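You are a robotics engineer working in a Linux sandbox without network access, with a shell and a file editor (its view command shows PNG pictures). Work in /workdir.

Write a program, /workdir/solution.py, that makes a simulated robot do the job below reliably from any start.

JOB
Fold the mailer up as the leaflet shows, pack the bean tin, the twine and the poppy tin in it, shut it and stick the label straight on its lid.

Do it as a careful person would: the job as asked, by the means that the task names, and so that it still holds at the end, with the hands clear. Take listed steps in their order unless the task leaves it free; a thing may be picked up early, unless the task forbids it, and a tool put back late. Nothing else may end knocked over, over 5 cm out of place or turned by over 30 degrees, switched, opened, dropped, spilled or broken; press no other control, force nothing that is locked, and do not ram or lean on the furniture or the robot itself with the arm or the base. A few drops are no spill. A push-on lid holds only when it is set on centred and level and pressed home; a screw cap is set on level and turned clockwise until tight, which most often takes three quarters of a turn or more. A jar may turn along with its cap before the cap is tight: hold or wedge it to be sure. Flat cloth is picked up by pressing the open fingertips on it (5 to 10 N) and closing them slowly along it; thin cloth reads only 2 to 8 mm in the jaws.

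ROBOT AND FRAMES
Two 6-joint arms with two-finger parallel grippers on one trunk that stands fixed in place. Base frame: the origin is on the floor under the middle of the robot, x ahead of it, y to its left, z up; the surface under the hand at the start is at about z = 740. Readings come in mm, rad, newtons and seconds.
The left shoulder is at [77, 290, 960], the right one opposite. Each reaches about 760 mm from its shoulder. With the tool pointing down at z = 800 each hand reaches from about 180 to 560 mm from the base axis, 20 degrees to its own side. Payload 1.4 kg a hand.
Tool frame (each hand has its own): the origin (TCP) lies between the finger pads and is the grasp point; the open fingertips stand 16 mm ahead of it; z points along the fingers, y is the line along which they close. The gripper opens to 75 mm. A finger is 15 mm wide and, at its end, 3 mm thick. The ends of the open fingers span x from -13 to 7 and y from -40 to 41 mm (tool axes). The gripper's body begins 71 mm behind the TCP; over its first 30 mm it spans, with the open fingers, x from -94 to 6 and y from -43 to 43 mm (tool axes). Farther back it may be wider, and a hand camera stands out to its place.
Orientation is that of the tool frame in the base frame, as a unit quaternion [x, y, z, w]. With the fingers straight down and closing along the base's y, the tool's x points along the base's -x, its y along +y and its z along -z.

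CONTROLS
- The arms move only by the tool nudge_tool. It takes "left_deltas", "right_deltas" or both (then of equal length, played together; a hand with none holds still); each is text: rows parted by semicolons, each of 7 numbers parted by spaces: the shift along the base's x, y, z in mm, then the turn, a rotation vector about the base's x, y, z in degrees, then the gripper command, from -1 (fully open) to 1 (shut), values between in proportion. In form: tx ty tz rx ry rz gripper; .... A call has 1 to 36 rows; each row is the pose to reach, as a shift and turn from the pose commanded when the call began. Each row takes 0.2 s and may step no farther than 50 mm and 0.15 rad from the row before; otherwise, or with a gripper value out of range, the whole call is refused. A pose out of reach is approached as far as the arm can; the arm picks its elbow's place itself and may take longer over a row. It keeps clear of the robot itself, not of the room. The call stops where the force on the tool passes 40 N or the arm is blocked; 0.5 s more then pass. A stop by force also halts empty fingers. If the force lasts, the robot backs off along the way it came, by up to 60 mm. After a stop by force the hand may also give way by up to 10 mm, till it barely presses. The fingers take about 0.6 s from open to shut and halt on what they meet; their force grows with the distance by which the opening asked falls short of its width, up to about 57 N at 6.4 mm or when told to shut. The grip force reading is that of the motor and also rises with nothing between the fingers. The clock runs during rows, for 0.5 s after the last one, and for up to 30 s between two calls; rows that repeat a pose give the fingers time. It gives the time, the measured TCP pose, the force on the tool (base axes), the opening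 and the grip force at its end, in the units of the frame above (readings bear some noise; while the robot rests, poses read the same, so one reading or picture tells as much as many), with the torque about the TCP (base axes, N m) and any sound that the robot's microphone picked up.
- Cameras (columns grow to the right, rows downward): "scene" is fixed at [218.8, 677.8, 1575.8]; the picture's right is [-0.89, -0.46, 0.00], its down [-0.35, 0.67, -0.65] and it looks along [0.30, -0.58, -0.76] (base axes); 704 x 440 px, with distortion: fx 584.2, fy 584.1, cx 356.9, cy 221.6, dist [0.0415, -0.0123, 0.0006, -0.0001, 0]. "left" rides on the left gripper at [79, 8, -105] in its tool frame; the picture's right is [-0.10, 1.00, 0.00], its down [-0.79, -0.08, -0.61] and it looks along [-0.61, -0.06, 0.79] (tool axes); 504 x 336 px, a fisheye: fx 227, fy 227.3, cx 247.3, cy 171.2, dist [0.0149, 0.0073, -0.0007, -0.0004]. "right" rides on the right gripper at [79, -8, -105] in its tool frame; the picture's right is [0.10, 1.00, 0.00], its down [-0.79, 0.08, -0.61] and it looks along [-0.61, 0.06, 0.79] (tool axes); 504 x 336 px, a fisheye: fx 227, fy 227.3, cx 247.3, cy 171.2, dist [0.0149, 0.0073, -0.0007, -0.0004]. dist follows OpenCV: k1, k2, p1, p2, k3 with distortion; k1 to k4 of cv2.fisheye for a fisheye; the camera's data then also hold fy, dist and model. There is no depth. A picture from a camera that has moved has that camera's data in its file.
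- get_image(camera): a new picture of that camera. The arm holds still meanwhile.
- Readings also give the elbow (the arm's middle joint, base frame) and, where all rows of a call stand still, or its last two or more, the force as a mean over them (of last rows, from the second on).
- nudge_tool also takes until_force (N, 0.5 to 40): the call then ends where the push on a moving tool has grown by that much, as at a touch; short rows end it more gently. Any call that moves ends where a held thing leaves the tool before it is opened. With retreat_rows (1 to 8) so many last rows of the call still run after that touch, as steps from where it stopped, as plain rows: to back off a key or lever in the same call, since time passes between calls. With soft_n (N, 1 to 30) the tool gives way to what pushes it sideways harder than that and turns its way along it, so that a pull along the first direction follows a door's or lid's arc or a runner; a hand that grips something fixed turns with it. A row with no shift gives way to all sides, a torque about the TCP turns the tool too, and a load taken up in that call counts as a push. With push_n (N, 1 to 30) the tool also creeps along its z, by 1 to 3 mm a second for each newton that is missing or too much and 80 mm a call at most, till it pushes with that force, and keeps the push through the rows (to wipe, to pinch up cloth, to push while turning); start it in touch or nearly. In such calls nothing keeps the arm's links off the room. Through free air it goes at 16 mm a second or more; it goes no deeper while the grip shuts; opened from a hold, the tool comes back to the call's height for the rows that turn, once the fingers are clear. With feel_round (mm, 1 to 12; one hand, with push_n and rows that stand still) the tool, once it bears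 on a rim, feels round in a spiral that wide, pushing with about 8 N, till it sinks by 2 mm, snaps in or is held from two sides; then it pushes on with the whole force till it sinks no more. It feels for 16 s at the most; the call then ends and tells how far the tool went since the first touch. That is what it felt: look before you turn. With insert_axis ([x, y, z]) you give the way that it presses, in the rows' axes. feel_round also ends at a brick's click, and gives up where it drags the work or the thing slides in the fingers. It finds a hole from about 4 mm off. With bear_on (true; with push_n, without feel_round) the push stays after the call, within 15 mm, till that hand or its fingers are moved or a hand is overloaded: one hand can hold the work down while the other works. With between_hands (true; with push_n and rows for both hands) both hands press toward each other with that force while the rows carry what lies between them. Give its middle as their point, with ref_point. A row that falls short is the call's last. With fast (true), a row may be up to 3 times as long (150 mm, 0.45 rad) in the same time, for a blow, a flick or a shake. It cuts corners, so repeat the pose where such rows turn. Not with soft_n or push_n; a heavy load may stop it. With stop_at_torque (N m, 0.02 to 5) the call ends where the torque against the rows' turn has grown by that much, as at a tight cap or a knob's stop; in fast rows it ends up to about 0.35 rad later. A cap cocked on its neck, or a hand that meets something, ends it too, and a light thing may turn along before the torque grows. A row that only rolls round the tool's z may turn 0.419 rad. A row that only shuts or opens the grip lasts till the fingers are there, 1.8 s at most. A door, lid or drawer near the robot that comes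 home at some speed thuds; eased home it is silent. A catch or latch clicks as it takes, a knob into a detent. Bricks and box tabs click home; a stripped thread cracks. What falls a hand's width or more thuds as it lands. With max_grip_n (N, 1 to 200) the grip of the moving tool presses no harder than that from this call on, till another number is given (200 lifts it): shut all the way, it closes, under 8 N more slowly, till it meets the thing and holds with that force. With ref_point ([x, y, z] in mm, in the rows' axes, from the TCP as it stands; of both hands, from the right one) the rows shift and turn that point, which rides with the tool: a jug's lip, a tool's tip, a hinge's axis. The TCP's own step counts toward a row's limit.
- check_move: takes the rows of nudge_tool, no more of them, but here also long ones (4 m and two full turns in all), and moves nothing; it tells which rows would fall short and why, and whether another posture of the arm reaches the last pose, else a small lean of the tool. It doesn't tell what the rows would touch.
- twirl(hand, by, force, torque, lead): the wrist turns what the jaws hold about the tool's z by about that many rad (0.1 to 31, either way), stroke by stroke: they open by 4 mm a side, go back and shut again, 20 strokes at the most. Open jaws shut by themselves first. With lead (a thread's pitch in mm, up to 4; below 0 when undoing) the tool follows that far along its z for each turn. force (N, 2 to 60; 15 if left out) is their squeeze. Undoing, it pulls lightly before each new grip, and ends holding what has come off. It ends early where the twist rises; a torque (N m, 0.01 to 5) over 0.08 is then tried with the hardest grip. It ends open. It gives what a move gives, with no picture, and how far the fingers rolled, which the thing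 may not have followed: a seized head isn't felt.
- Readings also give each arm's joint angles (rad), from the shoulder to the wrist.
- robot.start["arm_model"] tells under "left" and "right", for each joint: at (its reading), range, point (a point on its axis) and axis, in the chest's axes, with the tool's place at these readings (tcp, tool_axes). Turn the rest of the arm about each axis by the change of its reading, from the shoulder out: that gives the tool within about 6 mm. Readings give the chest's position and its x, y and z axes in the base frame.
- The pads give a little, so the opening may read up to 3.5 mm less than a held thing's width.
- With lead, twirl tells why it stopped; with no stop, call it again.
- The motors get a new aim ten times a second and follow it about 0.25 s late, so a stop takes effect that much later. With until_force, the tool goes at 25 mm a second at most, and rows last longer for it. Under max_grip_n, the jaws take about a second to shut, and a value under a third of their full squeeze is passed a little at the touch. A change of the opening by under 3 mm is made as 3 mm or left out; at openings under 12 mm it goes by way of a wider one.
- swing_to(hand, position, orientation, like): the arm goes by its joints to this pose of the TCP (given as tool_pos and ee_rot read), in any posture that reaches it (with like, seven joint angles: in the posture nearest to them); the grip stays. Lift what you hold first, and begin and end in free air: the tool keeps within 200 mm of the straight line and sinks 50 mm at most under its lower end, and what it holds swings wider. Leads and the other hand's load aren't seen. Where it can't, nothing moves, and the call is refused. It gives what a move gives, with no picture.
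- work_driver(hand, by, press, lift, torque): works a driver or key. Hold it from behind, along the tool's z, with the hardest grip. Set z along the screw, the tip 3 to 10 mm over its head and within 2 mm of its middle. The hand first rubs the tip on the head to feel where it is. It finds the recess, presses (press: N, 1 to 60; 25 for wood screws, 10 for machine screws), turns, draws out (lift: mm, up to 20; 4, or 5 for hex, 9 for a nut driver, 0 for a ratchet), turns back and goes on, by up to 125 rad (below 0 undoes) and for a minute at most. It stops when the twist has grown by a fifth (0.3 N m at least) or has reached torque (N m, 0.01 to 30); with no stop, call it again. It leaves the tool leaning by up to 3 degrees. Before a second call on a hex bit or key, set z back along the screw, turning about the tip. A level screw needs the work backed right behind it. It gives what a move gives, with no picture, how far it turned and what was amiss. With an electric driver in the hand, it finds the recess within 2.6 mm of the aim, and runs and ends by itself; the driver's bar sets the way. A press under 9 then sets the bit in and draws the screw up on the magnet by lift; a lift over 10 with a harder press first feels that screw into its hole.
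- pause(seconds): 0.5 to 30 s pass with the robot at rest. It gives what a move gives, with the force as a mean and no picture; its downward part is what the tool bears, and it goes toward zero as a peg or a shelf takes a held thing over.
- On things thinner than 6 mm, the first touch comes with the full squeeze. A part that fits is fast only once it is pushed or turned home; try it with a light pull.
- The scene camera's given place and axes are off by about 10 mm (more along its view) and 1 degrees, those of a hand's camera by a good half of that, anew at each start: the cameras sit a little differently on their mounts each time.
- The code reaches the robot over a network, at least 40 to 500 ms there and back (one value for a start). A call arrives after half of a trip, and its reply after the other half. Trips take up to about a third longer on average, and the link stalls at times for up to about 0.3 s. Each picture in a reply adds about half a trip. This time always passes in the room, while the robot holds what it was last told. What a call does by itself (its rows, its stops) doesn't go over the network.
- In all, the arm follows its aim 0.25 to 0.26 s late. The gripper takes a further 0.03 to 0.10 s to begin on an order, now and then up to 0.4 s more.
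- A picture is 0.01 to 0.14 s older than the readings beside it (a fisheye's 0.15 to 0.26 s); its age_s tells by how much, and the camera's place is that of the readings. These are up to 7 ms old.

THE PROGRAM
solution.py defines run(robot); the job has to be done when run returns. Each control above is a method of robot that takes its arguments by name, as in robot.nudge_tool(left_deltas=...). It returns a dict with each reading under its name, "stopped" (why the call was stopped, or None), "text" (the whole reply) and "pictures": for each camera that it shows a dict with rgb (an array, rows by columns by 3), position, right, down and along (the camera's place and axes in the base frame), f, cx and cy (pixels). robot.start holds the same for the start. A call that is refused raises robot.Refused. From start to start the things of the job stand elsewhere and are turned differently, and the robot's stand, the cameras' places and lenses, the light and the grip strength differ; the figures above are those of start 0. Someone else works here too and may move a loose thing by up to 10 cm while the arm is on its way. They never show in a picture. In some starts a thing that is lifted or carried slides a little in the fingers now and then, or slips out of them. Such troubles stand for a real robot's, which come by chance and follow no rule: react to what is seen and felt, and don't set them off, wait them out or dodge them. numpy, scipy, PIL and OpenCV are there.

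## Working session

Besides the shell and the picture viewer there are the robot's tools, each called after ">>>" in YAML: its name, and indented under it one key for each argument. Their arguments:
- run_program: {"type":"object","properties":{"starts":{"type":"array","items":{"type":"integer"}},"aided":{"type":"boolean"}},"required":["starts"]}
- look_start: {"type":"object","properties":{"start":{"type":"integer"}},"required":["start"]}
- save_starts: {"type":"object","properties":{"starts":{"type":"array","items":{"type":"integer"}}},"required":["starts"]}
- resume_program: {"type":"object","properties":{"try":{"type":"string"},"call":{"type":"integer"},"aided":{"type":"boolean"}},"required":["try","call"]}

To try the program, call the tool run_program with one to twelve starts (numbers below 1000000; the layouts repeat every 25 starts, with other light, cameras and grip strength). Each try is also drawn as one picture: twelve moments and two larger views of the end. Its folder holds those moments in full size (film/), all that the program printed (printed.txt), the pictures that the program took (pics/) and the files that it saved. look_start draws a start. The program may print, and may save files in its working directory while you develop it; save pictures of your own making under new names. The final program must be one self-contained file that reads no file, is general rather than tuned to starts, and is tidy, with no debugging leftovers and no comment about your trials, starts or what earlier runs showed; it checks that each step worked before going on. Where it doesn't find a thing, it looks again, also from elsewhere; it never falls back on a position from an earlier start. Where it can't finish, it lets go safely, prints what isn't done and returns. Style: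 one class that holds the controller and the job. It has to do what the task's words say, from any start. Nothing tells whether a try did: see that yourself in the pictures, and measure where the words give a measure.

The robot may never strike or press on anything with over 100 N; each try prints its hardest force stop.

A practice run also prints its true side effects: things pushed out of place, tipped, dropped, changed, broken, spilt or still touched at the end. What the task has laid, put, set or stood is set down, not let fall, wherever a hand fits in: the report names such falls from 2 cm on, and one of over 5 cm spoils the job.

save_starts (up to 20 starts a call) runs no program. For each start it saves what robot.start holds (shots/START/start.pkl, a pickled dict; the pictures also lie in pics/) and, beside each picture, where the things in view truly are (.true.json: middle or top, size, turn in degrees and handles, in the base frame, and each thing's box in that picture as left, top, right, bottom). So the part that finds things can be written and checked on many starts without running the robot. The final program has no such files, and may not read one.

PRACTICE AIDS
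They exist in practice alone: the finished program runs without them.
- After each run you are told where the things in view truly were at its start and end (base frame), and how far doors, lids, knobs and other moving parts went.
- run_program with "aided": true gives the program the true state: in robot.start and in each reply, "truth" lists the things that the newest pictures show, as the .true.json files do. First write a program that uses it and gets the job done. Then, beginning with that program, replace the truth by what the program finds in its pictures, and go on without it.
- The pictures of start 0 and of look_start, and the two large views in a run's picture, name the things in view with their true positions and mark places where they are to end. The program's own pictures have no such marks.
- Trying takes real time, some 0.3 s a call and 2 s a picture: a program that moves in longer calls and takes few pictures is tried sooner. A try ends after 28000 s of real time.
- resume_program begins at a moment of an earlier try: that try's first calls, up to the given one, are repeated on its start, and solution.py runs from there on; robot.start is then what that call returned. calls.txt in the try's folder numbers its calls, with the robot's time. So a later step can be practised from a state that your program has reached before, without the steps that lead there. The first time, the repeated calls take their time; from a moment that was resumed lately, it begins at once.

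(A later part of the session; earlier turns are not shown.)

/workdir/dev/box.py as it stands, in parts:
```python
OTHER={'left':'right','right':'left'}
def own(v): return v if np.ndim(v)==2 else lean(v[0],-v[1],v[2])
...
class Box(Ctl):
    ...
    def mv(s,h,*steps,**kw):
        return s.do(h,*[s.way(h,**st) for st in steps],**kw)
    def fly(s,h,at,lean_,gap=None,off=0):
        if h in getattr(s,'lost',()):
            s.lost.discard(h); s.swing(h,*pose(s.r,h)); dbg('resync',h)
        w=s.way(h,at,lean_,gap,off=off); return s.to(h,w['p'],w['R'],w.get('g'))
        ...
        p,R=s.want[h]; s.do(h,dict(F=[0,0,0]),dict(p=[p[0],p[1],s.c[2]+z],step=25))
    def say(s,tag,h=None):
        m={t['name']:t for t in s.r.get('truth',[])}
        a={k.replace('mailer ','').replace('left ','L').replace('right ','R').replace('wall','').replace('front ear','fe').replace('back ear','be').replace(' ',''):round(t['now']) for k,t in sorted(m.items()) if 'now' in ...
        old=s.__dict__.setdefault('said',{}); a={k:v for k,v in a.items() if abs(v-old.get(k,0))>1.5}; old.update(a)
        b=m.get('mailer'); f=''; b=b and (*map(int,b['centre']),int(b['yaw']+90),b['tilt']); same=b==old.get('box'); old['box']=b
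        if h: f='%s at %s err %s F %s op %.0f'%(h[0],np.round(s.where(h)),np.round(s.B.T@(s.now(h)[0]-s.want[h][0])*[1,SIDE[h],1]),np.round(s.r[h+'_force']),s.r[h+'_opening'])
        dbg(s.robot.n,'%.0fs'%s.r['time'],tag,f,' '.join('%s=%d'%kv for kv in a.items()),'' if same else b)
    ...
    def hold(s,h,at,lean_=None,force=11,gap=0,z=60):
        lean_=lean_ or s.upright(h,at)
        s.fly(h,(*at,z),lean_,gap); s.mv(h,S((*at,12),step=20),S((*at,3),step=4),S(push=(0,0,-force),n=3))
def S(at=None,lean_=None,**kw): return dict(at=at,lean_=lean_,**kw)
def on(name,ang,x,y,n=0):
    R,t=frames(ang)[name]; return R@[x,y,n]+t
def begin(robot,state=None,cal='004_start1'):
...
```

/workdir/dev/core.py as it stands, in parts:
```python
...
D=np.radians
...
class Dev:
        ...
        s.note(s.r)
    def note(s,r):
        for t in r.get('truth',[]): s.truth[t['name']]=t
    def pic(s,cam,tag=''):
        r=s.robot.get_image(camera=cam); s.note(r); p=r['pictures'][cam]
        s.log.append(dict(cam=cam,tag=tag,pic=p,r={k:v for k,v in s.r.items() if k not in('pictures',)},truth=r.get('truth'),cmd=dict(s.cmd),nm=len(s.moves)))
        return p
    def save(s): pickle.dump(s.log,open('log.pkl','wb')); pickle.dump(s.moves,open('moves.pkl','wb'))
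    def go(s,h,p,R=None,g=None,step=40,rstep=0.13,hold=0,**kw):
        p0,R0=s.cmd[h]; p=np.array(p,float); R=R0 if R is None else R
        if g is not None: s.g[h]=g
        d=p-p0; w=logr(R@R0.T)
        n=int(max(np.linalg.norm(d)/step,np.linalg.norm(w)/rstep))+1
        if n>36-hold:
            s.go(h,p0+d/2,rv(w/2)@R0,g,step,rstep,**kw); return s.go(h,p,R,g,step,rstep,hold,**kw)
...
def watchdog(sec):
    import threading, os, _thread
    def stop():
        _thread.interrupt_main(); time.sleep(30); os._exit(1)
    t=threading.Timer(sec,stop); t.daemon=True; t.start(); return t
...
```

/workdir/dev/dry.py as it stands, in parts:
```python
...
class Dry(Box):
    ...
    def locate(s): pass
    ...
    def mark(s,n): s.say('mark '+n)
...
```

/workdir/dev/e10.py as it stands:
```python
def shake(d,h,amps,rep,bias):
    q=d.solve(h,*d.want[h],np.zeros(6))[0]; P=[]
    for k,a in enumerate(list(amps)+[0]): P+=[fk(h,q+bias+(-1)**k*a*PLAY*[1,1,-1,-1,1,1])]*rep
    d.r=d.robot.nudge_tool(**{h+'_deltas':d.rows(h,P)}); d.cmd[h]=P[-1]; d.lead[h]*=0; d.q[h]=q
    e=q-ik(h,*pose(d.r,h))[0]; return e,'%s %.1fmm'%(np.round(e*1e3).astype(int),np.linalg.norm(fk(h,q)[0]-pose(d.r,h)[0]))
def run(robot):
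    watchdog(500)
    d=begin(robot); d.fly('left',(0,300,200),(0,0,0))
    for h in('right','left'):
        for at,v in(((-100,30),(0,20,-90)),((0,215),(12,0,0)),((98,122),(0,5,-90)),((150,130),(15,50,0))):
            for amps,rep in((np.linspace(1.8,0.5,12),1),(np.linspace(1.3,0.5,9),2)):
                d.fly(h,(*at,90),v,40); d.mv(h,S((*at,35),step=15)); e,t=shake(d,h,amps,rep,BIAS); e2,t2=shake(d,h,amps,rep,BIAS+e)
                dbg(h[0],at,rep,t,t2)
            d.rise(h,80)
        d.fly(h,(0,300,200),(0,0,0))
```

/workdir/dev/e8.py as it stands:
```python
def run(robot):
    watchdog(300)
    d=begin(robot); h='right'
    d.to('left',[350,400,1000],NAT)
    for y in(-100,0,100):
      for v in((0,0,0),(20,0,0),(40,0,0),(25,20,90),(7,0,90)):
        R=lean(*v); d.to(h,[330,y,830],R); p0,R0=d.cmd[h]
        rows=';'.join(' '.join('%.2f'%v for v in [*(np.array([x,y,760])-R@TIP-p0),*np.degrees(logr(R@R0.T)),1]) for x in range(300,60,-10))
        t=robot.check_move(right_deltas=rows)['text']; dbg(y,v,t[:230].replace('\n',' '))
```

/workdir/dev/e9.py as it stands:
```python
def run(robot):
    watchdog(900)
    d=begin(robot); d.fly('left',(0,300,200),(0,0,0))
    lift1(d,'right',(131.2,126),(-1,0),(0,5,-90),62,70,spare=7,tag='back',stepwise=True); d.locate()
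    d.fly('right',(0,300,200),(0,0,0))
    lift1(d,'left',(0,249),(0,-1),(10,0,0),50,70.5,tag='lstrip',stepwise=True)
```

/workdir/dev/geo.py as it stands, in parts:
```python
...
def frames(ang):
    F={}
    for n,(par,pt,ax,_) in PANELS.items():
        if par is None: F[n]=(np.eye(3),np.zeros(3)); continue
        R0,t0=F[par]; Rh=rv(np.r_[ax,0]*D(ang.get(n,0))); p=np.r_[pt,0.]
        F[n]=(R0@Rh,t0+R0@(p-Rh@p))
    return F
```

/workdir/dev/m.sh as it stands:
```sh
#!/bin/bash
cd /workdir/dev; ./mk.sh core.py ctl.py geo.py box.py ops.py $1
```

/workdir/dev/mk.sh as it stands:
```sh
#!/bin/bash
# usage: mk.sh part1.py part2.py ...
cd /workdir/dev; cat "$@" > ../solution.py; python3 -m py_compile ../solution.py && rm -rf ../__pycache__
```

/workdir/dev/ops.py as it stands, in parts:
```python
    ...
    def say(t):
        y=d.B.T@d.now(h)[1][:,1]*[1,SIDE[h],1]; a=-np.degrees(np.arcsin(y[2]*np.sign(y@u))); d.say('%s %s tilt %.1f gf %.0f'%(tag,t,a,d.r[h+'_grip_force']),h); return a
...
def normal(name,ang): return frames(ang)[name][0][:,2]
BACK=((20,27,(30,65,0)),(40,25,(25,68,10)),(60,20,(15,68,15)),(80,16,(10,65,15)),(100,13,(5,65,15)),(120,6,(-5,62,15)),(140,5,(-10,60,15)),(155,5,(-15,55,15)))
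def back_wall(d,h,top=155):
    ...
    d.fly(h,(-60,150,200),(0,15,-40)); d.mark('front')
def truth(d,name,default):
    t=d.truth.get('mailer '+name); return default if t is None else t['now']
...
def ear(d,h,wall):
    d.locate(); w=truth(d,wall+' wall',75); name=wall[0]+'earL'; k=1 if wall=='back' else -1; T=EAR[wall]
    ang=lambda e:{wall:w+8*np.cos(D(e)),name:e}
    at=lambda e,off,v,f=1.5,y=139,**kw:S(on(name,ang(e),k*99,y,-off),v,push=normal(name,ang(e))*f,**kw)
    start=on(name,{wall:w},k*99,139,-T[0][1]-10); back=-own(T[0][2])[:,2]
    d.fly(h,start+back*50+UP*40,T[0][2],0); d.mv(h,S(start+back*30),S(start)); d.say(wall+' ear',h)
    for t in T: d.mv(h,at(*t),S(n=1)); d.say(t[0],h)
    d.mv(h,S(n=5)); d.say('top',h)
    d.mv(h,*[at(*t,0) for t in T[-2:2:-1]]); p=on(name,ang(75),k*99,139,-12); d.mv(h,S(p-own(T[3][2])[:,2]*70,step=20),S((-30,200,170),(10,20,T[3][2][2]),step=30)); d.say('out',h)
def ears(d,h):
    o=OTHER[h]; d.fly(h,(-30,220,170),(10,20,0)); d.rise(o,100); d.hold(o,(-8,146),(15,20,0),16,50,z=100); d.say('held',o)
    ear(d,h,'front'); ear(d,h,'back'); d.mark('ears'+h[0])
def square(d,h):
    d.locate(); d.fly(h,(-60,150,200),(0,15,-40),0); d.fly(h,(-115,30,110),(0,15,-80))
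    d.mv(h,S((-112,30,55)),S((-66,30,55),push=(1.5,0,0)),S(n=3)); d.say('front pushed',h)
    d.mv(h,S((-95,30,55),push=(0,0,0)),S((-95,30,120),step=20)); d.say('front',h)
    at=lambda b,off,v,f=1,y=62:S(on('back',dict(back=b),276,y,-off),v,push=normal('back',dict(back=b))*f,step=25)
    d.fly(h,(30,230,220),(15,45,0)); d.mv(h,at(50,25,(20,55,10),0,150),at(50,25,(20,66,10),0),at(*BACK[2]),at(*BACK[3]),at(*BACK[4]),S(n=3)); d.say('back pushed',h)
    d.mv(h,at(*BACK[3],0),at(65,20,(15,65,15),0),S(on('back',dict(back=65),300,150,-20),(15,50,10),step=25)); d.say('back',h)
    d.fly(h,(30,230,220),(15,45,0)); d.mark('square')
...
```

```bash
cd /workdir/dev; python - <<'E'
s=open('ops.py').read()
a=s.index("BACK=((20,27"); b=s.index("def truth(d")
new='''BACK=((20,27,(30,65,0)),(40,25,(25,68,10)),(60,20,(15,68,15)),(80,16,(10,62,10)),(100,13,(8,50,0)),(120,7,(0,35,0)))
PRESS=((130,170,7,(-5,25,0),1,1),(135,120,6,(-6,22,0),1.4,1.4),(136,80,6,(-6,22,0),2.2,2.2),(138,58,5,(-6,22,0),3,2),(152,58,4,(-3,18,0),5,0),(165,58,3,(0,12,0),7,0),(172,58,2,(0,12,0),10,0))
def back_wall(d,h):
    o=OTHER[h]; d.hold(o,(0,198),(8,12,0),18,55,z=90); d.locate(); d.say('held',o)
    def at(b,r,off,v,f=1,slide=0,**kw):
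        R,t=frames(dict(back=b))['back']; return S(R@[61.3+r,62,-off]+t,v,push=R@[-slide,0,f],step=20,**kw)
    d.fly(h,(200,250,150),(25,45,0),0); d.mv(h,S((262,135,62),(30,62,0),step=25),S((270,110,42),(30,65,0)),S((274,62,38))); d.say('under',h)
    for b,off,v in BACK: d.mv(h,at(b,215,off,v),S(n=1)); d.say(b,h)
    for p in PRESS: d.mv(h,at(*p),S(n=1)); d.say(p[:2],h)
    d.mv(h,S(n=3)); d.say('top',h)
    d.mv(h,at(165,58,3,(0,12,0),2),at(138,70,8,(-6,22,0),0),at(120,130,10,(-8,35,0),0),at(100,200,16,(5,50,0),0),at(80,230,25,(10,55,0),0),S((120,170,260),(15,45,0),step=25)); d.say('out',h)
    d.mark('back')
def front_wall(d,h,y=-35,v=(0,15,-80)):
    d.locate(); tip=lambda b:np.array([-61.3-73*np.cos(D(b)),y,73*np.sin(D(b))-18]) if b<80 else on('front',dict(front=b),-116.3,y,-1.5)
    gap=lambda b:np.interp(b,[75,130],[75,0]); pre=lambda b:np.interp(b,[40,80],[3,0]); f0=lambda b:np.interp(b,[130,172],[2.8,11])
    at=lambda b,f=1:S(tip(b),(np.interp(b,[75,135],[0,12]),*v[1:]),gap=gap(b),off=-gap(b)/2,push=f*(normal('front',dict(front=b))*f0(b)+[pre(b),0,0]))
    d.fly(h,(-60,150,200),(0,15,-40),75); d.fly(h,(-143,y,70),v,75,off=-37.5)
    d.mv(h,S((-143,y,15),off=-37.5),S((-143,y,5),off=-37.5,step=4)); d.say('front',h)
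    d.mv(h,S((-131,y,5),off=-37.5,push=(4,0,0),n=4)); d.say('hook',h)
    for b in(30,45,60,75,95,115,135,150,162,172): d.mv(h,at(b),S(n=1)); d.say(b,h)
    d.mv(h,S(n=3)); d.say('top',h)
    d.mv(h,at(162,.3),*[S(tip(b),push=(0,0,0)) for b in(135,115,95,80)],S((-80,y,110),step=20)); d.say('out',h)
    d.fly(h,(-60,150,200),(0,15,-40)); d.mark('front')
'''
s=s[:a]+new+s[b:]
s=s.replace("at(*BACK[2]),at(*BACK[3]),at(*BACK[4]),S(n=3)","at(*BACK[2]),at(*BACK[3]),at(*BACK[4]),S(n=3)")
open('ops.py','w').write(s)
E
grep -n "def run" -A6 e7.py e8.py e9.py e10.py | head -40
cat > e11.py <<'E'
def run(robot):
    watchdog(900)
    d=begin(robot,'027/flaps'); back_wall(d,'right'); front_wall(d,'right')
E
OMP_NUM_THREADS=1 python dry.py "back_wall(d,'right'); front_wall(d,'right')" "[(390,-40),(375,0)]"; ./m.sh e11.py
```

```text
e7.py:10:def run(robot):
e7.py-11-    watchdog(600)
e7.py-12-    d=begin(robot)
e7.py-13-    d.hold('left',(175,75),None,10)
e7.py-14-    trial(d,'right',198,150.6,63.4,20,8,3,(0,3,6,10,15,22,30))
e7.py-15-    d.rise('left',50); d.hold('left',(10,-10),(12,0,0),12,75); d.locate()
e7.py-16-    trial(d,'right',0,249,150,0,6,3,(0,4,8,15,25,40,60))
--
e8.py:1:def run(robot):
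e8.py-2-    watchdog(300)
e8.py-3-    d=begin(robot); h='right'
e8.py-4-    d.to('left',[350,400,1000],NAT)
e8.py-5-    for y in(-100,0,100):
e8.py-6-      for v in((0,0,0),(20,0,0),(40,0,0),(25,20,90),(7,0,90)):
e8.py-7-        R=lean(*v); d.to(h,[330,y,830],R); p0,R0=d.cmd[h]
--
e9.py:1:def run(robot):
e9.py-2-    watchdog(900)
e9.py-3-    d=begin(robot); d.fly('left',(0,300,200),(0,0,0))
e9.py-4-    lift1(d,'right',(131.2,126),(-1,0),(0,5,-90),62,70,spare=7,tag='back',stepwise=True); d.locate()
e9.py-5-    d.fly('right',(0,300,200),(0,0,0))
e9.py-6-    lift1(d,'left',(0,249),(0,-1),(10,0,0),50,70.5,tag='lstrip',stepwise=True)
--
e10.py:6:def run(robot):
e10.py-7-    watchdog(500)
e10.py-8-    d=begin(robot); d.fly('left',(0,300,200),(0,0,0))
e10.py-9-    for h in('right','left'):
e10.py-10-        for at,v in(((-100,30),(0,20,-90)),((0,215),(12,0,0)),((98,122),(0,5,-90)),((150,130),(15,50,0))):
e10.py-11-            for amps,rep in((np.linspace(1.8,0.5,12),1),(np.linspace(1.3,0.5,9),2)):
e10.py-12-                d.fly(h,(*at,90),v,40); d.mv(h,S((*at,35),step=15)); e,t=shake(d,h,amps,rep,BIAS); e2,t2=shake(d,h,amps,rep,BIAS+e)
box 390 -40
box 375 0
```

>>> resume_program:
  try: "027_start1"
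  call: 42
  aided: true

```text
start 1: the program ran to its end; ended at 216 s after 36 calls; force stops 1, the hardest at 42 N; side effects: seed box front is still touched; seed box right inner is still touched; picture: runs/033_start1/film.png
truly, at the start (base frame, mm): mailer middle [372.0, -52.0, 741.0], turned -90.0 degrees; bean tin middle [578.0, -306.0, 748.0], turned -135.0 degrees; mailer inside top [376.0, -52.0, 743.0], turned -90.0 degrees; twine middle [727.0, -370.0, 749.0], turned 165.0 degrees; poppy tin middle [491.0, -406.0, 748.0], turned 135.0 degrees; label middle [456.0, 309.0, 815.0], turned -59.0 degrees; mailer left front ear middle [276.0, 71.0, 741.0], turned to -0.0 degrees (shut 90.0, open 0.0); mailer front wall middle [275.0, -52.0, 741.0], turned to 0.0 degrees (shut 90.0, open 0.0); mailer left outer wall middle [373.0, 83.0, 741.0], turned to 0.0 degrees (shut 90.0, open 0.0); mailer left wall top middle [373.0, 123.0, 741.0], turned to 0.0 degrees (shut 90.0, open 0.0); mailer left inner wall middle [373.0, 162.0, 741.0], turned to 0.0 degrees (shut 90.0, open 0.0); mailer left back ear middle [469.0, 70.0, 741.0], turned to 0.0 degrees (shut 90.0, open 0.0); mailer right front ear middle [275.0, -175.0, 741.0], turned to -0.0 degrees (shut 90.0, open 0.0); mailer back wall middle [470.0, -53.0, 741.0], turned to -0.0 degrees (shut 90.0, open 0.0); mailer right outer wall middle [372.0, -187.0, 741.0], turned to 0.0 degrees (shut 90.0, open 0.0); mailer right wall top middle [372.0, -227.0, 741.0], turned to 0.0 degrees (shut 90.0, open 0.0)
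truly, at the end (base frame, mm): mailer middle [309.0, -233.0, 831.0], turned -142.0 degrees; bean tin middle [578.0, -306.0, 748.0], turned -135.0 degrees; mailer inside top [310.0, -235.0, 828.0], turned -142.0 degrees; twine middle [727.0, -370.0, 749.0], turned 165.0 degrees; poppy tin middle [491.0, -406.0, 748.0], turned 135.0 degrees; label middle [456.0, 309.0, 815.0], turned -59.0 degrees; mailer front wall middle [304.0, -214.0, 923.0], turned to 32.3 degrees (shut 90.0, open 0.0); mailer left front ear middle [400.0, -139.0, 911.0], turned to 0.0 degrees (shut 90.0, open 0.0); mailer right front ear middle [208.0, -290.0, 932.0], turned to 0.2 degrees (shut 90.0, open 0.0); mailer left outer wall middle [407.0, -143.0, 816.0], turned to -15.3 degrees (shut 90.0, open 0.0); mailer left wall top middle [431.0, -112.0, 808.0], turned to -1.1 degrees (shut 90.0, open 0.0); mailer back wall middle [342.0, -283.0, 773.0], turned to 65.3 degrees (shut 90.0, open 0.0); mailer right outer wall middle [205.0, -319.0, 844.0], turned to 5.5 degrees (shut 90.0, open 0.0); label feeder middle [488.0, 328.0, 777.0], turned -59.0 degrees; mailer left back ear middle [435.0, -207.0, 754.0], turned to -16.6 degrees (shut 90.0, open 0.0); mailer left inner wall middle [460.0, -86.0, 804.0], turned to 14.0 degrees (shut 90.0, open 0.0)
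truly, parts that move: mailer left front ear turns from 90 (shut) to 0 (open) degrees: -0 at the start, -0 to -0 on the way, 0 at the end; mailer front wall turns from 90 (shut) to 0 (open) degrees: 0 at the start, 0 to 97.9 on the way, 32.3 at the end; mailer left outer wall turns from 90 (shut) to 0 (open) degrees: 0 at the start, -34.2 to 1.2 on the way, -15.3 at the end; mailer left wall top turns from 90 (shut) to 0 (open) degrees: 0 at the start, -5.4 to 0.9 on the way, -1.1 at the end; mailer left inner wall turns from 90 (shut) to 0 (open) degrees: 0 at the start, 0 to 19.8 on the way, 14 at the end; mailer left back ear turns from 90 (shut) to 0 (open) degrees: 0 at the start, -39.2 to 0 on the way, -16.6 at the end; mailer right front ear turns from 90 (shut) to 0 (open) degrees: -0 at the start, -0 to 0.2 on the way, 0.2 at the end; mailer back wall turns from 90 (shut) to 0 (open) degrees: -0 at the start, -0 to 152.5 on the way, 65.3 at the end
```

```bash
cd /workdir; cat $(ls -d runs/* | tail -1)/dbg.txt
```

```text
44 144s held l at [ -9. 202.   2.] err [-12.   4.  -1.] F [-0. -2. 24.] op 54 back=19 Linner=6 Ltop=-5 (382, -44, 742, 0, 0)
46 152s under r at [273.  57.  43.] err [-1. -5.  5.] F [-15.  -1.   5.] op 0  
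47 154s 20 r at [272.  57.  46.] err [-0. -5. -2.] F [16.  0. -6.] op 0  
48 156s 40 r at [244.  64. 117.] err [ 2.  2. -2.] F [13. -0. -4.] op 0 back=34 (382, -44, 750, 0, 2)
49 158s 60 r at [187.  66. 173.] err [ 1.  4. -3.] F [ 7.  0. -3.] op 0 back=52 lid=6 (382, -43, 752, 0, 4)
50 160s 80 r at [113.  62. 207.] err [-1. -0. -2.] F [12. -2. -1.] op 0 lid=8 (382, -43, 754, 0, 4)
51 162s 100 r at [ 31.  62. 216.] err [-5. -0.  2.] F [ 9. -1. -0.] op 0  (382, -44, 745, 0, 1)
52 164s 120 r at [-46.  62. 190.] err [-6. -0.  1.] F [9. 1. 1.] op 0  (382, -44, 742, 0, 0)
53 165s (130, 170) r at [-44.  62. 132.] err [-1.  0. -3.] F [-7. -3. -0.] op 0  
54 167s (135, 120) r at [-16.  62.  87.] err [ 4.  0. -2.] F [-7. -1.  1.] op 0 back=133 lid=5 
55 169s (136, 80) r at [14. 65. 58.] err [ 6.  3. -2.] F [-8. -2.  4.] op 0 back=135 Linner=4 lid=3 
56 170s (138, 58) r at [20. 66. 48.] err [-2.  4.  5.] F [-9. -2.  7.] op 0 back=137 Lbe=-3 Rbe=-3 (382, -44, 741, 0, 0)
57 172s (152, 58) r at [15. 65. 46.] err [ 3.  3. 15.] F [ 9. -1.  7.] op 0 back=141 Lbe=-7 Rbe=-7 (382, -44, 742, 0, 0)
58 173s (165, 58) r at [12. 65. 41.] err [ 6.  3. 23.] F [ 6. -3. 15.] op 0 back=145 Lbe=-16 Rbe=-16 (382, -44, 741, 0, 0)
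59 175s (172, 58) r at [ 8. 66. 35.] err [ 4.  4. 25.] F [-1. -6. 29.] op 0 back=149 Lbe=-26 Rbe=-26 
60 176s top r at [ 6. 65. 32.] err [ 2.  3. 21.] F [ 1. -5. 26.] op 0 back=152 Lbe=-39 Rbe=-39 
61 182s out r at [122. 175. 259.] err [ 2.  5. -1.] F [ 0. -0. -4.] op 0 back=88 Lbe=-22 (382, -44, 742, 0, 0)
MARK back call 61
64 190s front r at [-111.  -27.    7.] err [-5.  2.  4.] F [-1. -2.  9.] op 75 front=11 
65 191s hook r at [-93. -27.   5.] err [1. 2. 2.] F [-10.  -6.   5.] op 75 front=17 
66 193s 30 r at [-84. -27.  23.] err [4. 1. 6.] F [-5. -1. -5.] op 75 front=32 lid=1 (383, -44, 742, 0, 0)
67 194s 45 r at [-72. -27.  37.] err [4. 2. 5.] F [-5. -1. -4.] op 75 front=46 (385, -43, 742, 1, 0)
68 196s 60 r at [-59. -26.  46.] err [2. 3. 2.] F [-11.  -6.   2.] op 75 front=57 (388, -43, 742, 1, 0)
69 198s 75 r at [-43. -26.  54.] err [1. 3. 3.] F [-10.  -6.   1.] op 75 front=72 
70 199s 95 r at [-37. -28.  56.] err [-2.  3.  0.] F [ 5.  5. -1.] op 48 front=86 (389, -43, 742, 1, 0)
71 201s 115 r at [-36. -31.  53.] err [-6.  2.  2.] F [3. 5. 1.] op 20 front=98 (389, -43, 742, 2, 0)
72 202s 135 r at [-49. -33.  53.] err [-26.   2.  13.] F [-2. -1. 20.] op 5 front=90 (390, -43, 742, 2, 0)
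73 204s 150 r at [-46. -32.  52.] err [-32.   3.  23.] F [-16.  -9.  26.] op 5 front=92 
74 205s 162 r at [-47. -31.  47.] err [-37.   4.  29.] F [-14.  -8.  33.] op 5  
   >> 75 ['stopped in row 2 (right hand): the force on the tool passed its limit at 42 N (the readings are from after the stop); the commanded pose is now the measured one']
75 207s 172 r at [-51. -32.  52.] err [ 0. -0.  0.] F [-2. -2.  3.] op 3 front=90 (389, -43, 742, 1, 0)
76 208s top r at [-64. -35.  53.] err [-13.  -3.   0.] F [3. 5. 3.] op 3 back=86 front=83 (381, -46, 742, -3, 0)
77 213s out r at [-78. -47. 102.] err [  2. -12.  -8.] F [ 2.  3. -9.] op 3 front=80 Linner=20 Louter=-34 Ltop=1 (365, -37, 790, -10, 3)
MARK front call 78
```

```bash
cd /workdir/dev; python - <<'E'
s=open('ops.py').read()
s=s.replace("gap=lambda b:np.interp(b,[75,130],[75,0])","gap=lambda b:np.interp(b,[90,130],[75,32])")
open('ops.py','w').write(s)
E
cat > e11.py <<'E'
def run(robot):
    watchdog(900)
    d=begin(robot,'027/flaps'); h='right'
    o=OTHER[h]; d.hold(o,(0,198),(8,12,0),18,55,z=90); d.locate(); d.say('held',o)
    def at(b,r,off,v,f=1,slide=0,**kw):
        R,t=frames(dict(back=b))['back']; return S(R@[61.3+r,62,-off]+t,v,push=R@[-slide,0,f],step=20,**kw)
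    d.fly(h,(200,250,150),(25,45,0),0); d.mv(h,S((262,135,62),(30,62,0),step=25),S((270,110,42),(30,65,0)),S((274,62,38))); d.say('under',h)
    d.mv(h,*[at(b,215,off,v) for b,off,v in BACK])
    for k in range(7):
        d.mv(h,at(130,170,7,(-5,25,0),1,1),at(135,120,6,(-6,22,0),1.6,1.4),at(142,100,6,(-6,22,0),3,1),S(n=3)); d.say('top',h)
        if k in(3,5): d.r=d.robot.pause(seconds=30); d.say('held',h)
        d.mv(h,at(120,130,10,(-8,35,0),0),at(100,200,16,(5,50,0),0),at(65,215,25,(10,55,0),0),S(n=3)); d.say('rest',h)
        d.mv(h,*[at(b,215,off,v) for b,off,v in BACK[3:]])
    d.mv(h,at(100,200,16,(5,50,0),0),at(65,215,25,(10,55,0),0),S(n=3)); d.say('rest',h)
    d.r=d.robot.pause(seconds=30); d.mv(h,S(n=1)); d.say('later',h)
E
./m.sh e11.py
```

```text
(no output)
```

>>> resume_program:
  try: "027_start1"
  call: 42
  aided: true

```text
start 1: the program ran to its end; ended at 337 s after 31 calls; force stops 0; side effects: seed box left inner is still touched; picture: runs/034_start1/film.png
truly, at the start (base frame, mm): mailer middle [372.0, -52.0, 741.0], turned -90.0 degrees; bean tin middle [578.0, -306.0, 748.0], turned -135.0 degrees; mailer inside top [376.0, -52.0, 743.0], turned -90.0 degrees; twine middle [727.0, -370.0, 749.0], turned 165.0 degrees; poppy tin middle [491.0, -406.0, 748.0], turned 135.0 degrees; label middle [456.0, 309.0, 815.0], turned -59.0 degrees; mailer left front ear middle [276.0, 71.0, 741.0], turned to -0.0 degrees (shut 90.0, open 0.0); mailer front wall middle [275.0, -52.0, 741.0], turned to 0.0 degrees (shut 90.0, open 0.0); mailer left outer wall middle [373.0, 83.0, 741.0], turned to 0.0 degrees (shut 90.0, open 0.0); mailer left wall top middle [373.0, 123.0, 741.0], turned to 0.0 degrees (shut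 90.0, open 0.0); mailer left inner wall middle [373.0, 162.0, 741.0], turned to 0.0 degrees (shut 90.0, open 0.0); mailer left back ear middle [469.0, 70.0, 741.0], turned to 0.0 degrees (shut 90.0, open 0.0); mailer right front ear middle [275.0, -175.0, 741.0], turned to -0.0 degrees (shut 90.0, open 0.0); mailer back wall middle [470.0, -53.0, 741.0], turned to -0.0 degrees (shut 90.0, open 0.0); mailer right outer wall middle [372.0, -187.0, 741.0], turned to 0.0 degrees (shut 90.0, open 0.0); mailer right wall top middle [372.0, -227.0, 741.0], turned to 0.0 degrees (shut 90.0, open 0.0)
truly, at the end (base frame, mm): mailer middle [381.0, -44.0, 742.0], turned -90.0 degrees; bean tin middle [578.0, -306.0, 748.0], turned -135.0 degrees; mailer inside top [385.0, -44.0, 743.0], turned -90.0 degrees; twine middle [727.0, -370.0, 749.0], turned 165.0 degrees; poppy tin middle [491.0, -406.0, 748.0], turned 135.0 degrees; label middle [456.0, 309.0, 815.0], turned -59.0 degrees; mailer left inner wall middle [382.0, 170.0, 741.0], turned to 4.4 degrees (shut 90.0, open 0.0); mailer left wall top middle [382.0, 131.0, 742.0], turned to -4.4 degrees (shut 90.0, open 0.0); mailer left outer wall middle [382.0, 91.0, 742.0], turned to -0.1 degrees (shut 90.0, open 0.0); mailer left back ear middle [448.0, 79.0, 777.0], turned to -0.9 degrees (shut 90.0, open 0.0); mailer left front ear middle [287.0, 79.0, 753.0], turned to 0.0 degrees (shut 90.0, open 0.0); mailer right lid wing middle [449.0, -159.0, 874.0], turned to 0.1 degrees (shut 90.0, open 0.0); mailer tuck flap middle [446.0, -44.0, 967.0], turned to 0.1 degrees (shut 90.0, open 0.0); mailer lid middle [449.0, -44.0, 874.0], turned to 9.2 degrees (shut 90.0, open 0.0); mailer left lid wing middle [450.0, 70.0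, 874.0], turned to 0.0 degrees (shut 90.0, open 0.0); mailer right back ear middle [447.0, -167.0, 776.0], turned to -0.9 degrees (shut 90.0, open 0.0)
truly, parts that move: mailer left front ear turns from 90 (shut) to 0 (open) degrees: -0 at the start, -0 to -0 on the way, 0 at the end; mailer front wall turns from 90 (shut) to 0 (open) degrees: 0 at the start, 0 to 18.1 on the way, 18.1 at the end; mailer left outer wall turns from 90 (shut) to 0 (open) degrees: 0 at the start, -1 to 0.2 on the way, -0.1 at the end; mailer left wall top turns from 90 (shut) to 0 (open) degrees: 0 at the start, -5.4 to 0 on the way, -4.4 at the end; mailer left inner wall turns from 90 (shut) to 0 (open) degrees: 0 at the start, 0 to 17.4 on the way, 4.4 at the end; mailer left back ear turns from 90 (shut) to 0 (open) degrees: 0 at the start, -9.5 to 0 on the way, -0.9 at the end; mailer right front ear turns from 90 (shut) to 0 (open) degrees: -0 at the start, -0 to 0.2 on the way, 0.2 at the end; mailer back wall turns from 90 (shut) to 0 (open) degrees: -0 at the start, -0 to 138.9 on the way, 138.9 at the end
```

```bash
cd /workdir; cat $(ls -d runs/* | tail -1)/dbg.txt
```

```text
44 144s held l at [ -9. 202.   2.] err [-12.   4.  -1.] F [-0. -2. 24.] op 54 back=19 Linner=6 Ltop=-5 (382, -44, 742, 0, 0)
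46 152s under r at [274.  57.  43.] err [-0. -5.  5.] F [-15.  -2.   5.] op 0  
48 161s top r at [-25.  65.  67.] err [-11.   3.   0.] F [-0.  1.  7.] op 0 back=139 Lbe=-5 lid=16 Rbe=-5 
49 166s rest r at [175.  63. 185.] err [0. 1. 0.] F [-16.   2.  -2.] op 0 Lbe=-1 lid=3 Rbe=-1 
51 173s top r at [-27.  66.  66.] err [-13.   4.  -1.] F [-1.  2.  6.] op 0 Lbe=-5 Linner=4 lid=18 Rbe=-5 
52 177s rest r at [177.  64. 186.] err [3. 2. 2.] F [-16.   2.  -2.] op 0 Lbe=-1 lid=5 Rbe=-1 
54 184s top r at [-27.  64.  65.] err [-13.   2.  -1.] F [-1.  1.  7.] op 0 Lbe=-5 lid=19 Rbe=-5 (381, -44, 742, 0, 0)
55 189s rest r at [175.  64. 186.] err [-0.  2.  2.] F [-16.   1.  -2.] op 0 Lbe=-1 lid=6 Rbe=-1 
57 196s top r at [-26.  66.  65.] err [-12.   4.  -2.] F [1. 2. 7.] op 0 Lbe=-5 lid=19 Rbe=-5 
58 227s held r at [-26.  66.  62.] err [-12.   4.  -5.] F [-1.  2.  6.] op 0 Lbe=-10 Rbe=-10 
59 232s rest r at [175.  65. 185.] err [1. 3. 1.] F [-10.   0.  -0.] op 0 Lbe=-1 lid=7 Rbe=-1 
61 238s top r at [-27.  66.  64.] err [-14.   4.  -2.] F [-0.  1.  7.] op 0 Lbe=-5 lid=21 Rbe=-5 
62 243s rest r at [176.  65. 184.] err [ 1.  3. -1.] F [-15.   2.  -3.] op 0 Lbe=-1 lid=8 Rbe=-1 
64 250s top r at [-27.  66.  64.] err [-13.   4.  -2.] F [-3.  1.  6.] op 0 Lbe=-5 lid=20 Rbe=-5 
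65 281s held r at [-27.  67.  62.] err [-13.   5.  -5.] F [-2.  1.  6.] op 0 Lbe=-9 Rbe=-9 
66 286s rest r at [177.  64. 184.] err [2. 2. 0.] F [-16.   1.  -2.] op 0 Lbe=-1 lid=8 Rbe=-1 
68 292s top r at [-30.  66.  64.] err [-16.   4.  -2.] F [-2.  2.  6.] op 0 Lbe=-4 lid=23 Rbe=-4 
69 297s rest r at [176.  63. 186.] err [1. 1. 2.] F [-16.   1.  -3.] op 0 Lbe=-1 lid=9 Rbe=-1 
71 305s rest r at [175.  64. 186.] err [0. 2. 2.] F [-14.   1.  -1.] op 0  
73 337s later r at [177.  65. 187.] err [2. 3. 3.] F [-10.   1.  -1.] op 0  
```

```bash
cd /workdir/dev; python - <<'E'
s=open('box.py').read()
s=s.replace("""    def say(s,tag,h=None):
        m={t['name']:t for t in s.r.get('truth',[])}
""","""    def note(s,r):
        T=r.get('truth',[]); m={t['name']:t for t in T}
        for w,kids in(('back',('lid','left back ear','right back ear')),('front',('left front ear','right front ear'))):
            for k in kids:
                t=m.get('mailer '+k)
                if t and 'mailer %s wall'%w not in m and hasattr(s,'B'):
                    if k=='lid': v=s.B.T@(t['pivot']-s.c)-[61.3,0,0]
                    else: v=s.B.T@t['axis']; v=v*np.sign(v[2]+1e-6)*[1 if w=='back' else -1,1,1]
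                    if v[2]>0.1: m['mailer %s wall'%w]=u=dict(name='mailer %s wall'%w,now=np.degrees(np.arctan2(v[2],v[0]))); T.append(u)
        super().note(r)
    def say(s,tag,h=None):
        m={t['name']:t for t in s.r.get('truth',[])}
""")
open('box.py','w').write(s)
s=open('ops.py').read()
s=s.replace("""    start=on(name,{wall:w},k*99,139,-T[0][1]-10);""","""    e0=min(0,truth(d,'%s %s ear'%(h,wall),-22)); T=((e0,*T[0][1:]),*T)
    start=on(name,{wall:w,name:e0},k*99,139,-T[0][1]-10);""")
s=s.replace("for t in T[-2:2:-1]]); p=on(name,ang(75),k*99,139,-12); d.mv(h,S(p-own(T[3][2])[:,2]*70,step=20),S((-30,200,170),(10,20,T[3][2][2]),step=30))","for t in T[-2:3:-1]]); p=on(name,ang(75),k*99,139,-12); d.mv(h,S(p-own(T[4][2])[:,2]*70,step=20),S((-30,200,170),(10,20,T[4][2][2]),step=30))")
s=s.replace("ang=lambda e:{wall:w+8*np.cos(D(e)),name:e}","ang=lambda e:{wall:w-4+4*np.cos(D(e)),name:e}")
open('ops.py','w').write(s)
E
cat > e11.py <<'E'
def run(robot):
    watchdog(1200)
    d=begin(robot,'033/back'); front_wall(d,'right'); ears(d,'right'); ears(d,'left')
E
OMP_NUM_THREADS=1 python dry.py "front_wall(d,'right'); ears(d,'right'); ears(d,'left')" "[(390,-40)]"; ./m.sh e11.py
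```

```text
box 390 -40
```

>>> resume_program:
  try: "033_start1"
  call: 61
  aided: true

```text
start 1: the program ran to its end; ended at 343 s after 77 calls; force stops 0; side effects: seed box right roll is still touched; picture: runs/035_start1/film.png
truly, at the start (base frame, mm): mailer middle [372.0, -52.0, 741.0], turned -90.0 degrees; bean tin middle [578.0, -306.0, 748.0], turned -135.0 degrees; mailer inside top [376.0, -52.0, 743.0], turned -90.0 degrees; twine middle [727.0, -370.0, 749.0], turned 165.0 degrees; poppy tin middle [491.0, -406.0, 748.0], turned 135.0 degrees; label middle [456.0, 309.0, 815.0], turned -59.0 degrees; mailer left front ear middle [276.0, 71.0, 741.0], turned to -0.0 degrees (shut 90.0, open 0.0); mailer front wall middle [275.0, -52.0, 741.0], turned to 0.0 degrees (shut 90.0, open 0.0); mailer left outer wall middle [373.0, 83.0, 741.0], turned to 0.0 degrees (shut 90.0, open 0.0); mailer left wall top middle [373.0, 123.0, 741.0], turned to 0.0 degrees (shut 90.0, open 0.0); mailer left inner wall middle [373.0, 162.0, 741.0], turned to 0.0 degrees (shut 90.0, open 0.0); mailer left back ear middle [469.0, 70.0, 741.0], turned to 0.0 degrees (shut 90.0, open 0.0); mailer right front ear middle [275.0, -175.0, 741.0], turned to -0.0 degrees (shut 90.0, open 0.0); mailer back wall middle [470.0, -53.0, 741.0], turned to -0.0 degrees (shut 90.0, open 0.0); mailer right outer wall middle [372.0, -187.0, 741.0], turned to 0.0 degrees (shut 90.0, open 0.0); mailer right wall top middle [372.0, -227.0, 741.0], turned to 0.0 degrees (shut 90.0, open 0.0)
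truly, at the end (base frame, mm): mailer middle [404.0, -40.0, 743.0], turned -88.0 degrees; bean tin middle [578.0, -306.0, 748.0], turned -135.0 degrees; mailer inside top [408.0, -40.0, 744.0], turned -88.0 degrees; twine middle [727.0, -370.0, 749.0], turned 165.0 degrees; poppy tin middle [491.0, -406.0, 748.0], turned 135.0 degrees; label middle [456.0, 309.0, 815.0], turned -59.0 degrees; mailer right outer wall middle [409.0, -175.0, 742.0], turned to -0.4 degrees (shut 90.0, open 0.0); mailer right wall top middle [410.0, -215.0, 741.0], turned to 0.5 degrees (shut 90.0, open 0.0); mailer right front ear middle [343.0, -165.0, 777.0], turned to -0.1 degrees (shut 90.0, open 0.0); mailer right inner wall middle [411.0, -251.0, 755.0], turned to 22.9 degrees (shut 90.0, open 0.0); mailer right back ear middle [489.0, -159.0, 773.0], turned to -18.9 degrees (shut 90.0, open 0.0); mailer front wall middle [339.0, -42.0, 779.0], turned to 84.1 degrees (shut 90.0, open 0.0); mailer right lid wing middle [509.0, -152.0, 869.0], turned to 0.1 degrees (shut 90.0, open 0.0); mailer left front ear middle [336.0, 80.0, 778.0], turned to 1.6 degrees (shut 90.0, open 0.0); mailer left lid wing middle [501.0, 77.0, 870.0], turned to -0.1 degrees (shut 90.0, open 0.0); mailer left inner wall middle [397.0, 173.0, 751.0], turned to 12.6 degrees (shut 90.0, open 0.0)
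truly, parts that move: mailer left front ear turns from 90 (shut) to 0 (open) degrees: -0 at the start, -23.3 to 13.7 on the way, 1.6 at the end; mailer front wall turns from 90 (shut) to 0 (open) degrees: 0 at the start, 0 to 147.1 on the way, 84.1 at the end; mailer left outer wall turns from 90 (shut) to 0 (open) degrees: 0 at the start, -2.8 to 1.2 on the way, -0.2 at the end; mailer left wall top turns from 90 (shut) to 0 (open) degrees: 0 at the start, -5.4 to 0.4 on the way, 0.4 at the end; mailer left inner wall turns from 90 (shut) to 0 (open) degrees: 0 at the start, 0 to 17.4 on the way, 12.6 at the end; mailer left back ear turns from 90 (shut) to 0 (open) degrees: 0 at the start, -48 to 0 on the way, -24.1 at the end; mailer right front ear turns from 90 (shut) to 0 (open) degrees: -0 at the start, -23.3 to 19.1 on the way, -0.1 at the end; mailer back wall turns from 90 (shut) to 0 (open) degrees: -0 at the start, -0 to 152.5 on the way, 72.7 at the end
```

```bash
cd /workdir; cat $(ls -d runs/* | tail -1)/dbg.txt
```

```text
64 190s front r at [-110.  -26.    7.] err [-4.  3.  4.] F [ 0. -0.  9.] op 75 front=12 
65 191s hook r at [-93. -26.   5.] err [1. 3. 2.] F [-10.  -6.   4.] op 75 front=17 
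66 193s 30 r at [-84. -26.  23.] err [4. 3. 6.] F [-6. -2. -4.] op 75 front=33 lid=1 (383, -44, 742, 0, 0)
67 194s 45 r at [-72. -25.  36.] err [4. 4. 4.] F [-7. -1. -5.] op 75 front=46 (384, -43, 742, 0, 0)
68 196s 60 r at [-60. -25.  45.] err [1. 4. 2.] F [-12.  -6.   1.] op 75 front=57 (387, -43, 742, 1, 0)
69 198s 75 r at [-43. -24.  53.] err [0. 4. 3.] F [-11.  -7.   2.] op 75 front=72 (388, -43, 742, 1, 0)
70 200s 95 r at [-20. -25.  59.] err [4. 4. 3.] F [-2.  0. -2.] op 70 front=91 
71 201s 115 r at [-20. -30.  55.] err [-4.  1.  2.] F [5. 5. 1.] op 48 front=101 (389, -43, 742, 2, 0)
72 202s 135 r at [-13. -31.  39.] err [-5.  1. -3.] F [-1. -1.  7.] op 32 front=122 (391, -43, 742, 2, 0)
73 204s 150 r at [ -5. -31.  31.] err [-6.  1. -0.] F [-12.  -5.  10.] op 32 front=138 Lfe=-3 Rfe=-3 
74 206s 162 r at [ -3. -32.  28.] err [-9.  0.  7.] F [-10.  -4.  17.] op 32 front=141 Lfe=-9 Rfe=-9 (391, -43, 741, 2, 0)
75 207s 172 r at [ -2. -32.  26.] err [-10.  -0.  14.] F [-9. -4. 23.] op 32 front=145 Lfe=-16 Rfe=-16 
76 209s top r at [ -1. -32.  25.] err [-9. -0. 13.] F [-7. -4. 21.] op 32 front=147 Lfe=-23 Rfe=-23 
77 213s out r at [-76. -41. 115.] err [ 4. -6.  5.] F [ 1. -1. -4.] op 32 front=80 Lfe=-9 Rfe=-9 (391, -43, 742, 2, 0)
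MARK front call 78
82 224s held l at [-22. 154.   3.] err [-14.   8.  -0.] F [-2. -1. 29.] op 49 Linner=12 Ltop=-1 Rinner=23 
84 231s front ear r at [-109.  134.   27.] err [-8. -0. -4.] F [ 1. -1.  4.] op 0  
85 232s -8.9 r at [-79. 135.  35.] err [12. -1.  1.] F [-6.  1.  2.] op 0 front=84 Rfe=-3 
86 233s 0 r at [-73. 139.  34.] err [12.  0. -1.] F [-7.  2.  2.] op 0 front=88 Rfe=0 
87 235s 30 r at [-56. 140.  36.] err [ 6. -2. -2.] F [-8.  1.  2.] op 0 front=96 Rbe=-22 Rfe=9 
88 237s 60 r at [-43. 129.  40.] err [-3. -1. -3.] F [-8. -3.  2.] op 0 front=104 Rfe=19 Router=-3 (391, -43, 743, 2, 1)
89 239s 90 r at [-40. 107.  43.] err [-12.   1.  -4.] F [-10.  -4.   1.] op 0 front=110 Rfe=13 (395, -41, 743, 3, 1)
90 240s 120 r at [-44.  79.  47.] err [-12.  -0.  -1.] F [ 6. -0. -2.] op 0 front=106 Rfe=4 Router=0 (396, -41, 742, 3, 0)
91 242s 145 r at [-52.  58.  46.] err [-7. -4.  2.] F [-8. -4.  2.] op 0 back=86 
92 244s 165 r at [-71.  51.  42.] err [-13.  -3.   1.] F [-6. -3.  1.] op 0 back=83 front=97 
93 246s top r at [-71.  51.  42.] err [-13.  -3.   1.] F [-6. -4.  1.] op 0  
95 251s out r at [-26. 194. 179.] err [ 4. -6.  9.] F [-1. -2. -3.] op 0 front=84 (396, -41, 742, 4, 0)
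97 258s back ear r at [123. 135.  47.] err [16. 10. 14.] F [-7. -3.  6.] op 0 back=64 Louter=-3 Rbe=-42 (396, -41, 749, 4, 1)
98 260s -22.2 r at [110. 137.  47.] err [12.  8. 13.] F [ 6. -2. -1.] op 0 back=68 Rbe=-37 (396, -41, 747, 3, 1)
99 261s 0 r at [ 77. 138.  33.] err [-6. -1. -3.] F [ 6. -1. -4.] op 0 back=72 Louter=-1 Rbe=-24 (396, -41, 743, 3, 0)
100 263s 30 r at [ 42. 132.  38.] err [-12.  -7.  -1.] F [ 8. -1. -4.] op 0  
101 265s 60 r at [ 23. 118.  43.] err [-11.  -7.   1.] F [ 7. -2. -4.] op 0  
102 267s 90 r at [22. 94. 48.] err [-3. -7.  3.] F [ 7. -2. -5.] op 0  
103 268s 120 r at [32. 71. 52.] err [ 2. -5.  7.] F [ 5. -1. -4.] op 0  
104 270s 145 r at [49. 53. 49.] err [ 6. -8.  6.] F [-7. -4.  3.] op 0  
105 272s 165 r at [64. 51. 46.] err [ 8. -3.  6.] F [-6. -4.  3.] op 0  
106 274s top r at [64. 52. 45.] err [ 8. -2.  5.] F [-6. -4.  3.] op 0  
108 279s out r at [-21. 199. 169.] err [ 9. -1. -1.] F [-7. -0. -1.] op 0  
MARK earsr call 108
112 288s held r at [-20. 148.   6.] err [-12.   2.   3.] F [-2. -1. 29.] op 49 Rbe=-19 (397, -39, 742, 4, 0)
114 294s front ear l at [-105.  138.   30.] err [-6.  4. -4.] F [-0.  3.  3.] op 0  
115 296s -9.3 l at [-79. 132.  36.] err [10. -3.  1.] F [-6.  0.  2.] op 0 Lfe=-4 
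116 297s 0 l at [-74. 135.  37.] err [ 8. -4.  2.] F [-6.  1.  2.] op 0 front=88 Lfe=-2 
117 299s 30 l at [-55. 137.  40.] err [ 5. -5.  2.] F [-7.  1.  1.] op 0 front=99 Lfe=6 
118 301s 60 l at [-44. 132.  39.] err [-7.  2. -2.] F [-9.  3.  2.] op 0 front=106 Lfe=14 Rfe=2 (397, -39, 743, 4, 0)
119 303s 90 l at [-43. 110.  40.] err [-19.   4.  -5.] F [-9.  6.  2.] op 0 back=75 front=108 Lfe=11 Rfe=-2 (401, -40, 743, 3, 1)
120 304s 120 l at [-43.  78.  42.] err [-15.  -2.  -4.] F [-7.  6.  3.] op 0 Lbe=-19 Lfe=2 (403, -40, 742, 2, 0)
121 306s 145 l at [-53.  57.  44.] err [-11.  -4.   1.] F [-8.  6.  1.] op 0 front=105 Rfe=0 
122 308s 165 l at [-67.  53.  40.] err [-11.  -1.   0.] F [-6.  6.  2.] op 0 front=100 
123 310s top l at [-67.  54.  40.] err [-12.   0.  -0.] F [-7.  6.  2.] op 0  
125 315s out l at [-27. 195. 178.] err [ 3. -5.  8.] F [-1.  2. -3.] op 0 front=84 (404, -40, 742, 2, 0)
127 322s back ear l at [107. 130.  21.] err [-2.  3. -5.] F [-8.  4.  4.] op 0 Lbe=-48 (404, -40, 744, 2, 1)
128 324s -19.3 l at [ 93. 133.  26.] err [-8.  2. -3.] F [ 4. -1. -4.] op 0 Lbe=-36 (404, -40, 743, 2, 1)
129 325s 0 l at [ 78. 136.  31.] err [-10.  -3.  -1.] F [ 7. -2. -6.] op 0 Lbe=-24 (404, -40, 742, 2, 0)
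130 327s 30 l at [ 48. 133.  39.] err [-11.  -6.  -1.] F [ 5.  0. -6.] op 0  
131 329s 60 l at [ 34. 119.  48.] err [-7. -6.  3.] F [ 7.  1. -5.] op 0  
132 331s 90 l at [29. 95. 57.] err [-3. -7.  7.] F [ 8. -1. -4.] op 0  
133 332s 120 l at [41. 69. 54.] err [ 4. -7.  5.] F [-4.  3.  4.] op 0  
134 334s 145 l at [57. 58. 53.] err [ 8. -3.  7.] F [-5.  5.  2.] op 0  
135 336s 165 l at [69. 54. 45.] err [7. 0. 4.] F [-6.  5.  2.] op 0 back=73 (404, -40, 743, 2, 0)
136 338s top l at [70. 54. 44.] err [8. 0. 3.] F [-6.  6.  2.] op 0  
138 343s out l at [-22. 197. 170.] err [ 8. -3.  0.] F [-7. -1. -1.] op 0  
MARK earsl call 138
```

```bash
cd /workdir/dev
cat > e11.py <<'E'
def wipe(d,h,x=-12,r0=24):
    def at(w,t,i,r,v,g,f,fr=0.5,off=1.5):
        R,p=frames(dict(outerL=w,topL=t,innerL=i))['innerL']; return S(R@[x,178.5+r,-off]+p,(np.interp(v,[25,55],[20,12]),v,0),gap=g,off=-g/2,push=f*(R[:,2]+fr*R[:,1]))
    d.mv(h,at(43,1,25,r0,55,10,0,off=25)); d.say('ready',h)
    for a in((43,1,25,r0,55,10,0,0,4),(65,5,28,r0,55,30,1,0),(88,8,30,r0,55,60,1.5,0),(92,25,32,r0,55,70,3.5),(92,45,34,r0+1,55,70,3.5),(92,65,36,r0+3,50,65,3.5),(92,80,40,r0+6,42,55,3.5),(91,85,55,r0+10,28,45,3),(90,88,72,r0+15,12,33,2),(90,88,82,r0+20,3,22,1)):
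        d.mv(h,at(*a),S(n=1)); d.say(a[:4],h)
    d.mv(h,S((x,95.5,28),(20,0,0),gap=0,push=(0,0,-3),n=6),max_grip_n=25); d.say('pinched',h)
    d.mv(h,S(n=6),max_grip_n=200); d.say('hard',h)
    d.mv(h,S(gap=40,push=(0,0,0),n=4)); d.say('opened',h)
    d.mv(h,S((x-30,95.5,120),step=20)); d.say('out',h); d.mark('roll'+h[0])
def run(robot):
    watchdog(1200)
    d=begin(robot,'032/raisedr'); wipe(d,'right')
E
./m.sh e11.py
```

```text
(no output)
```

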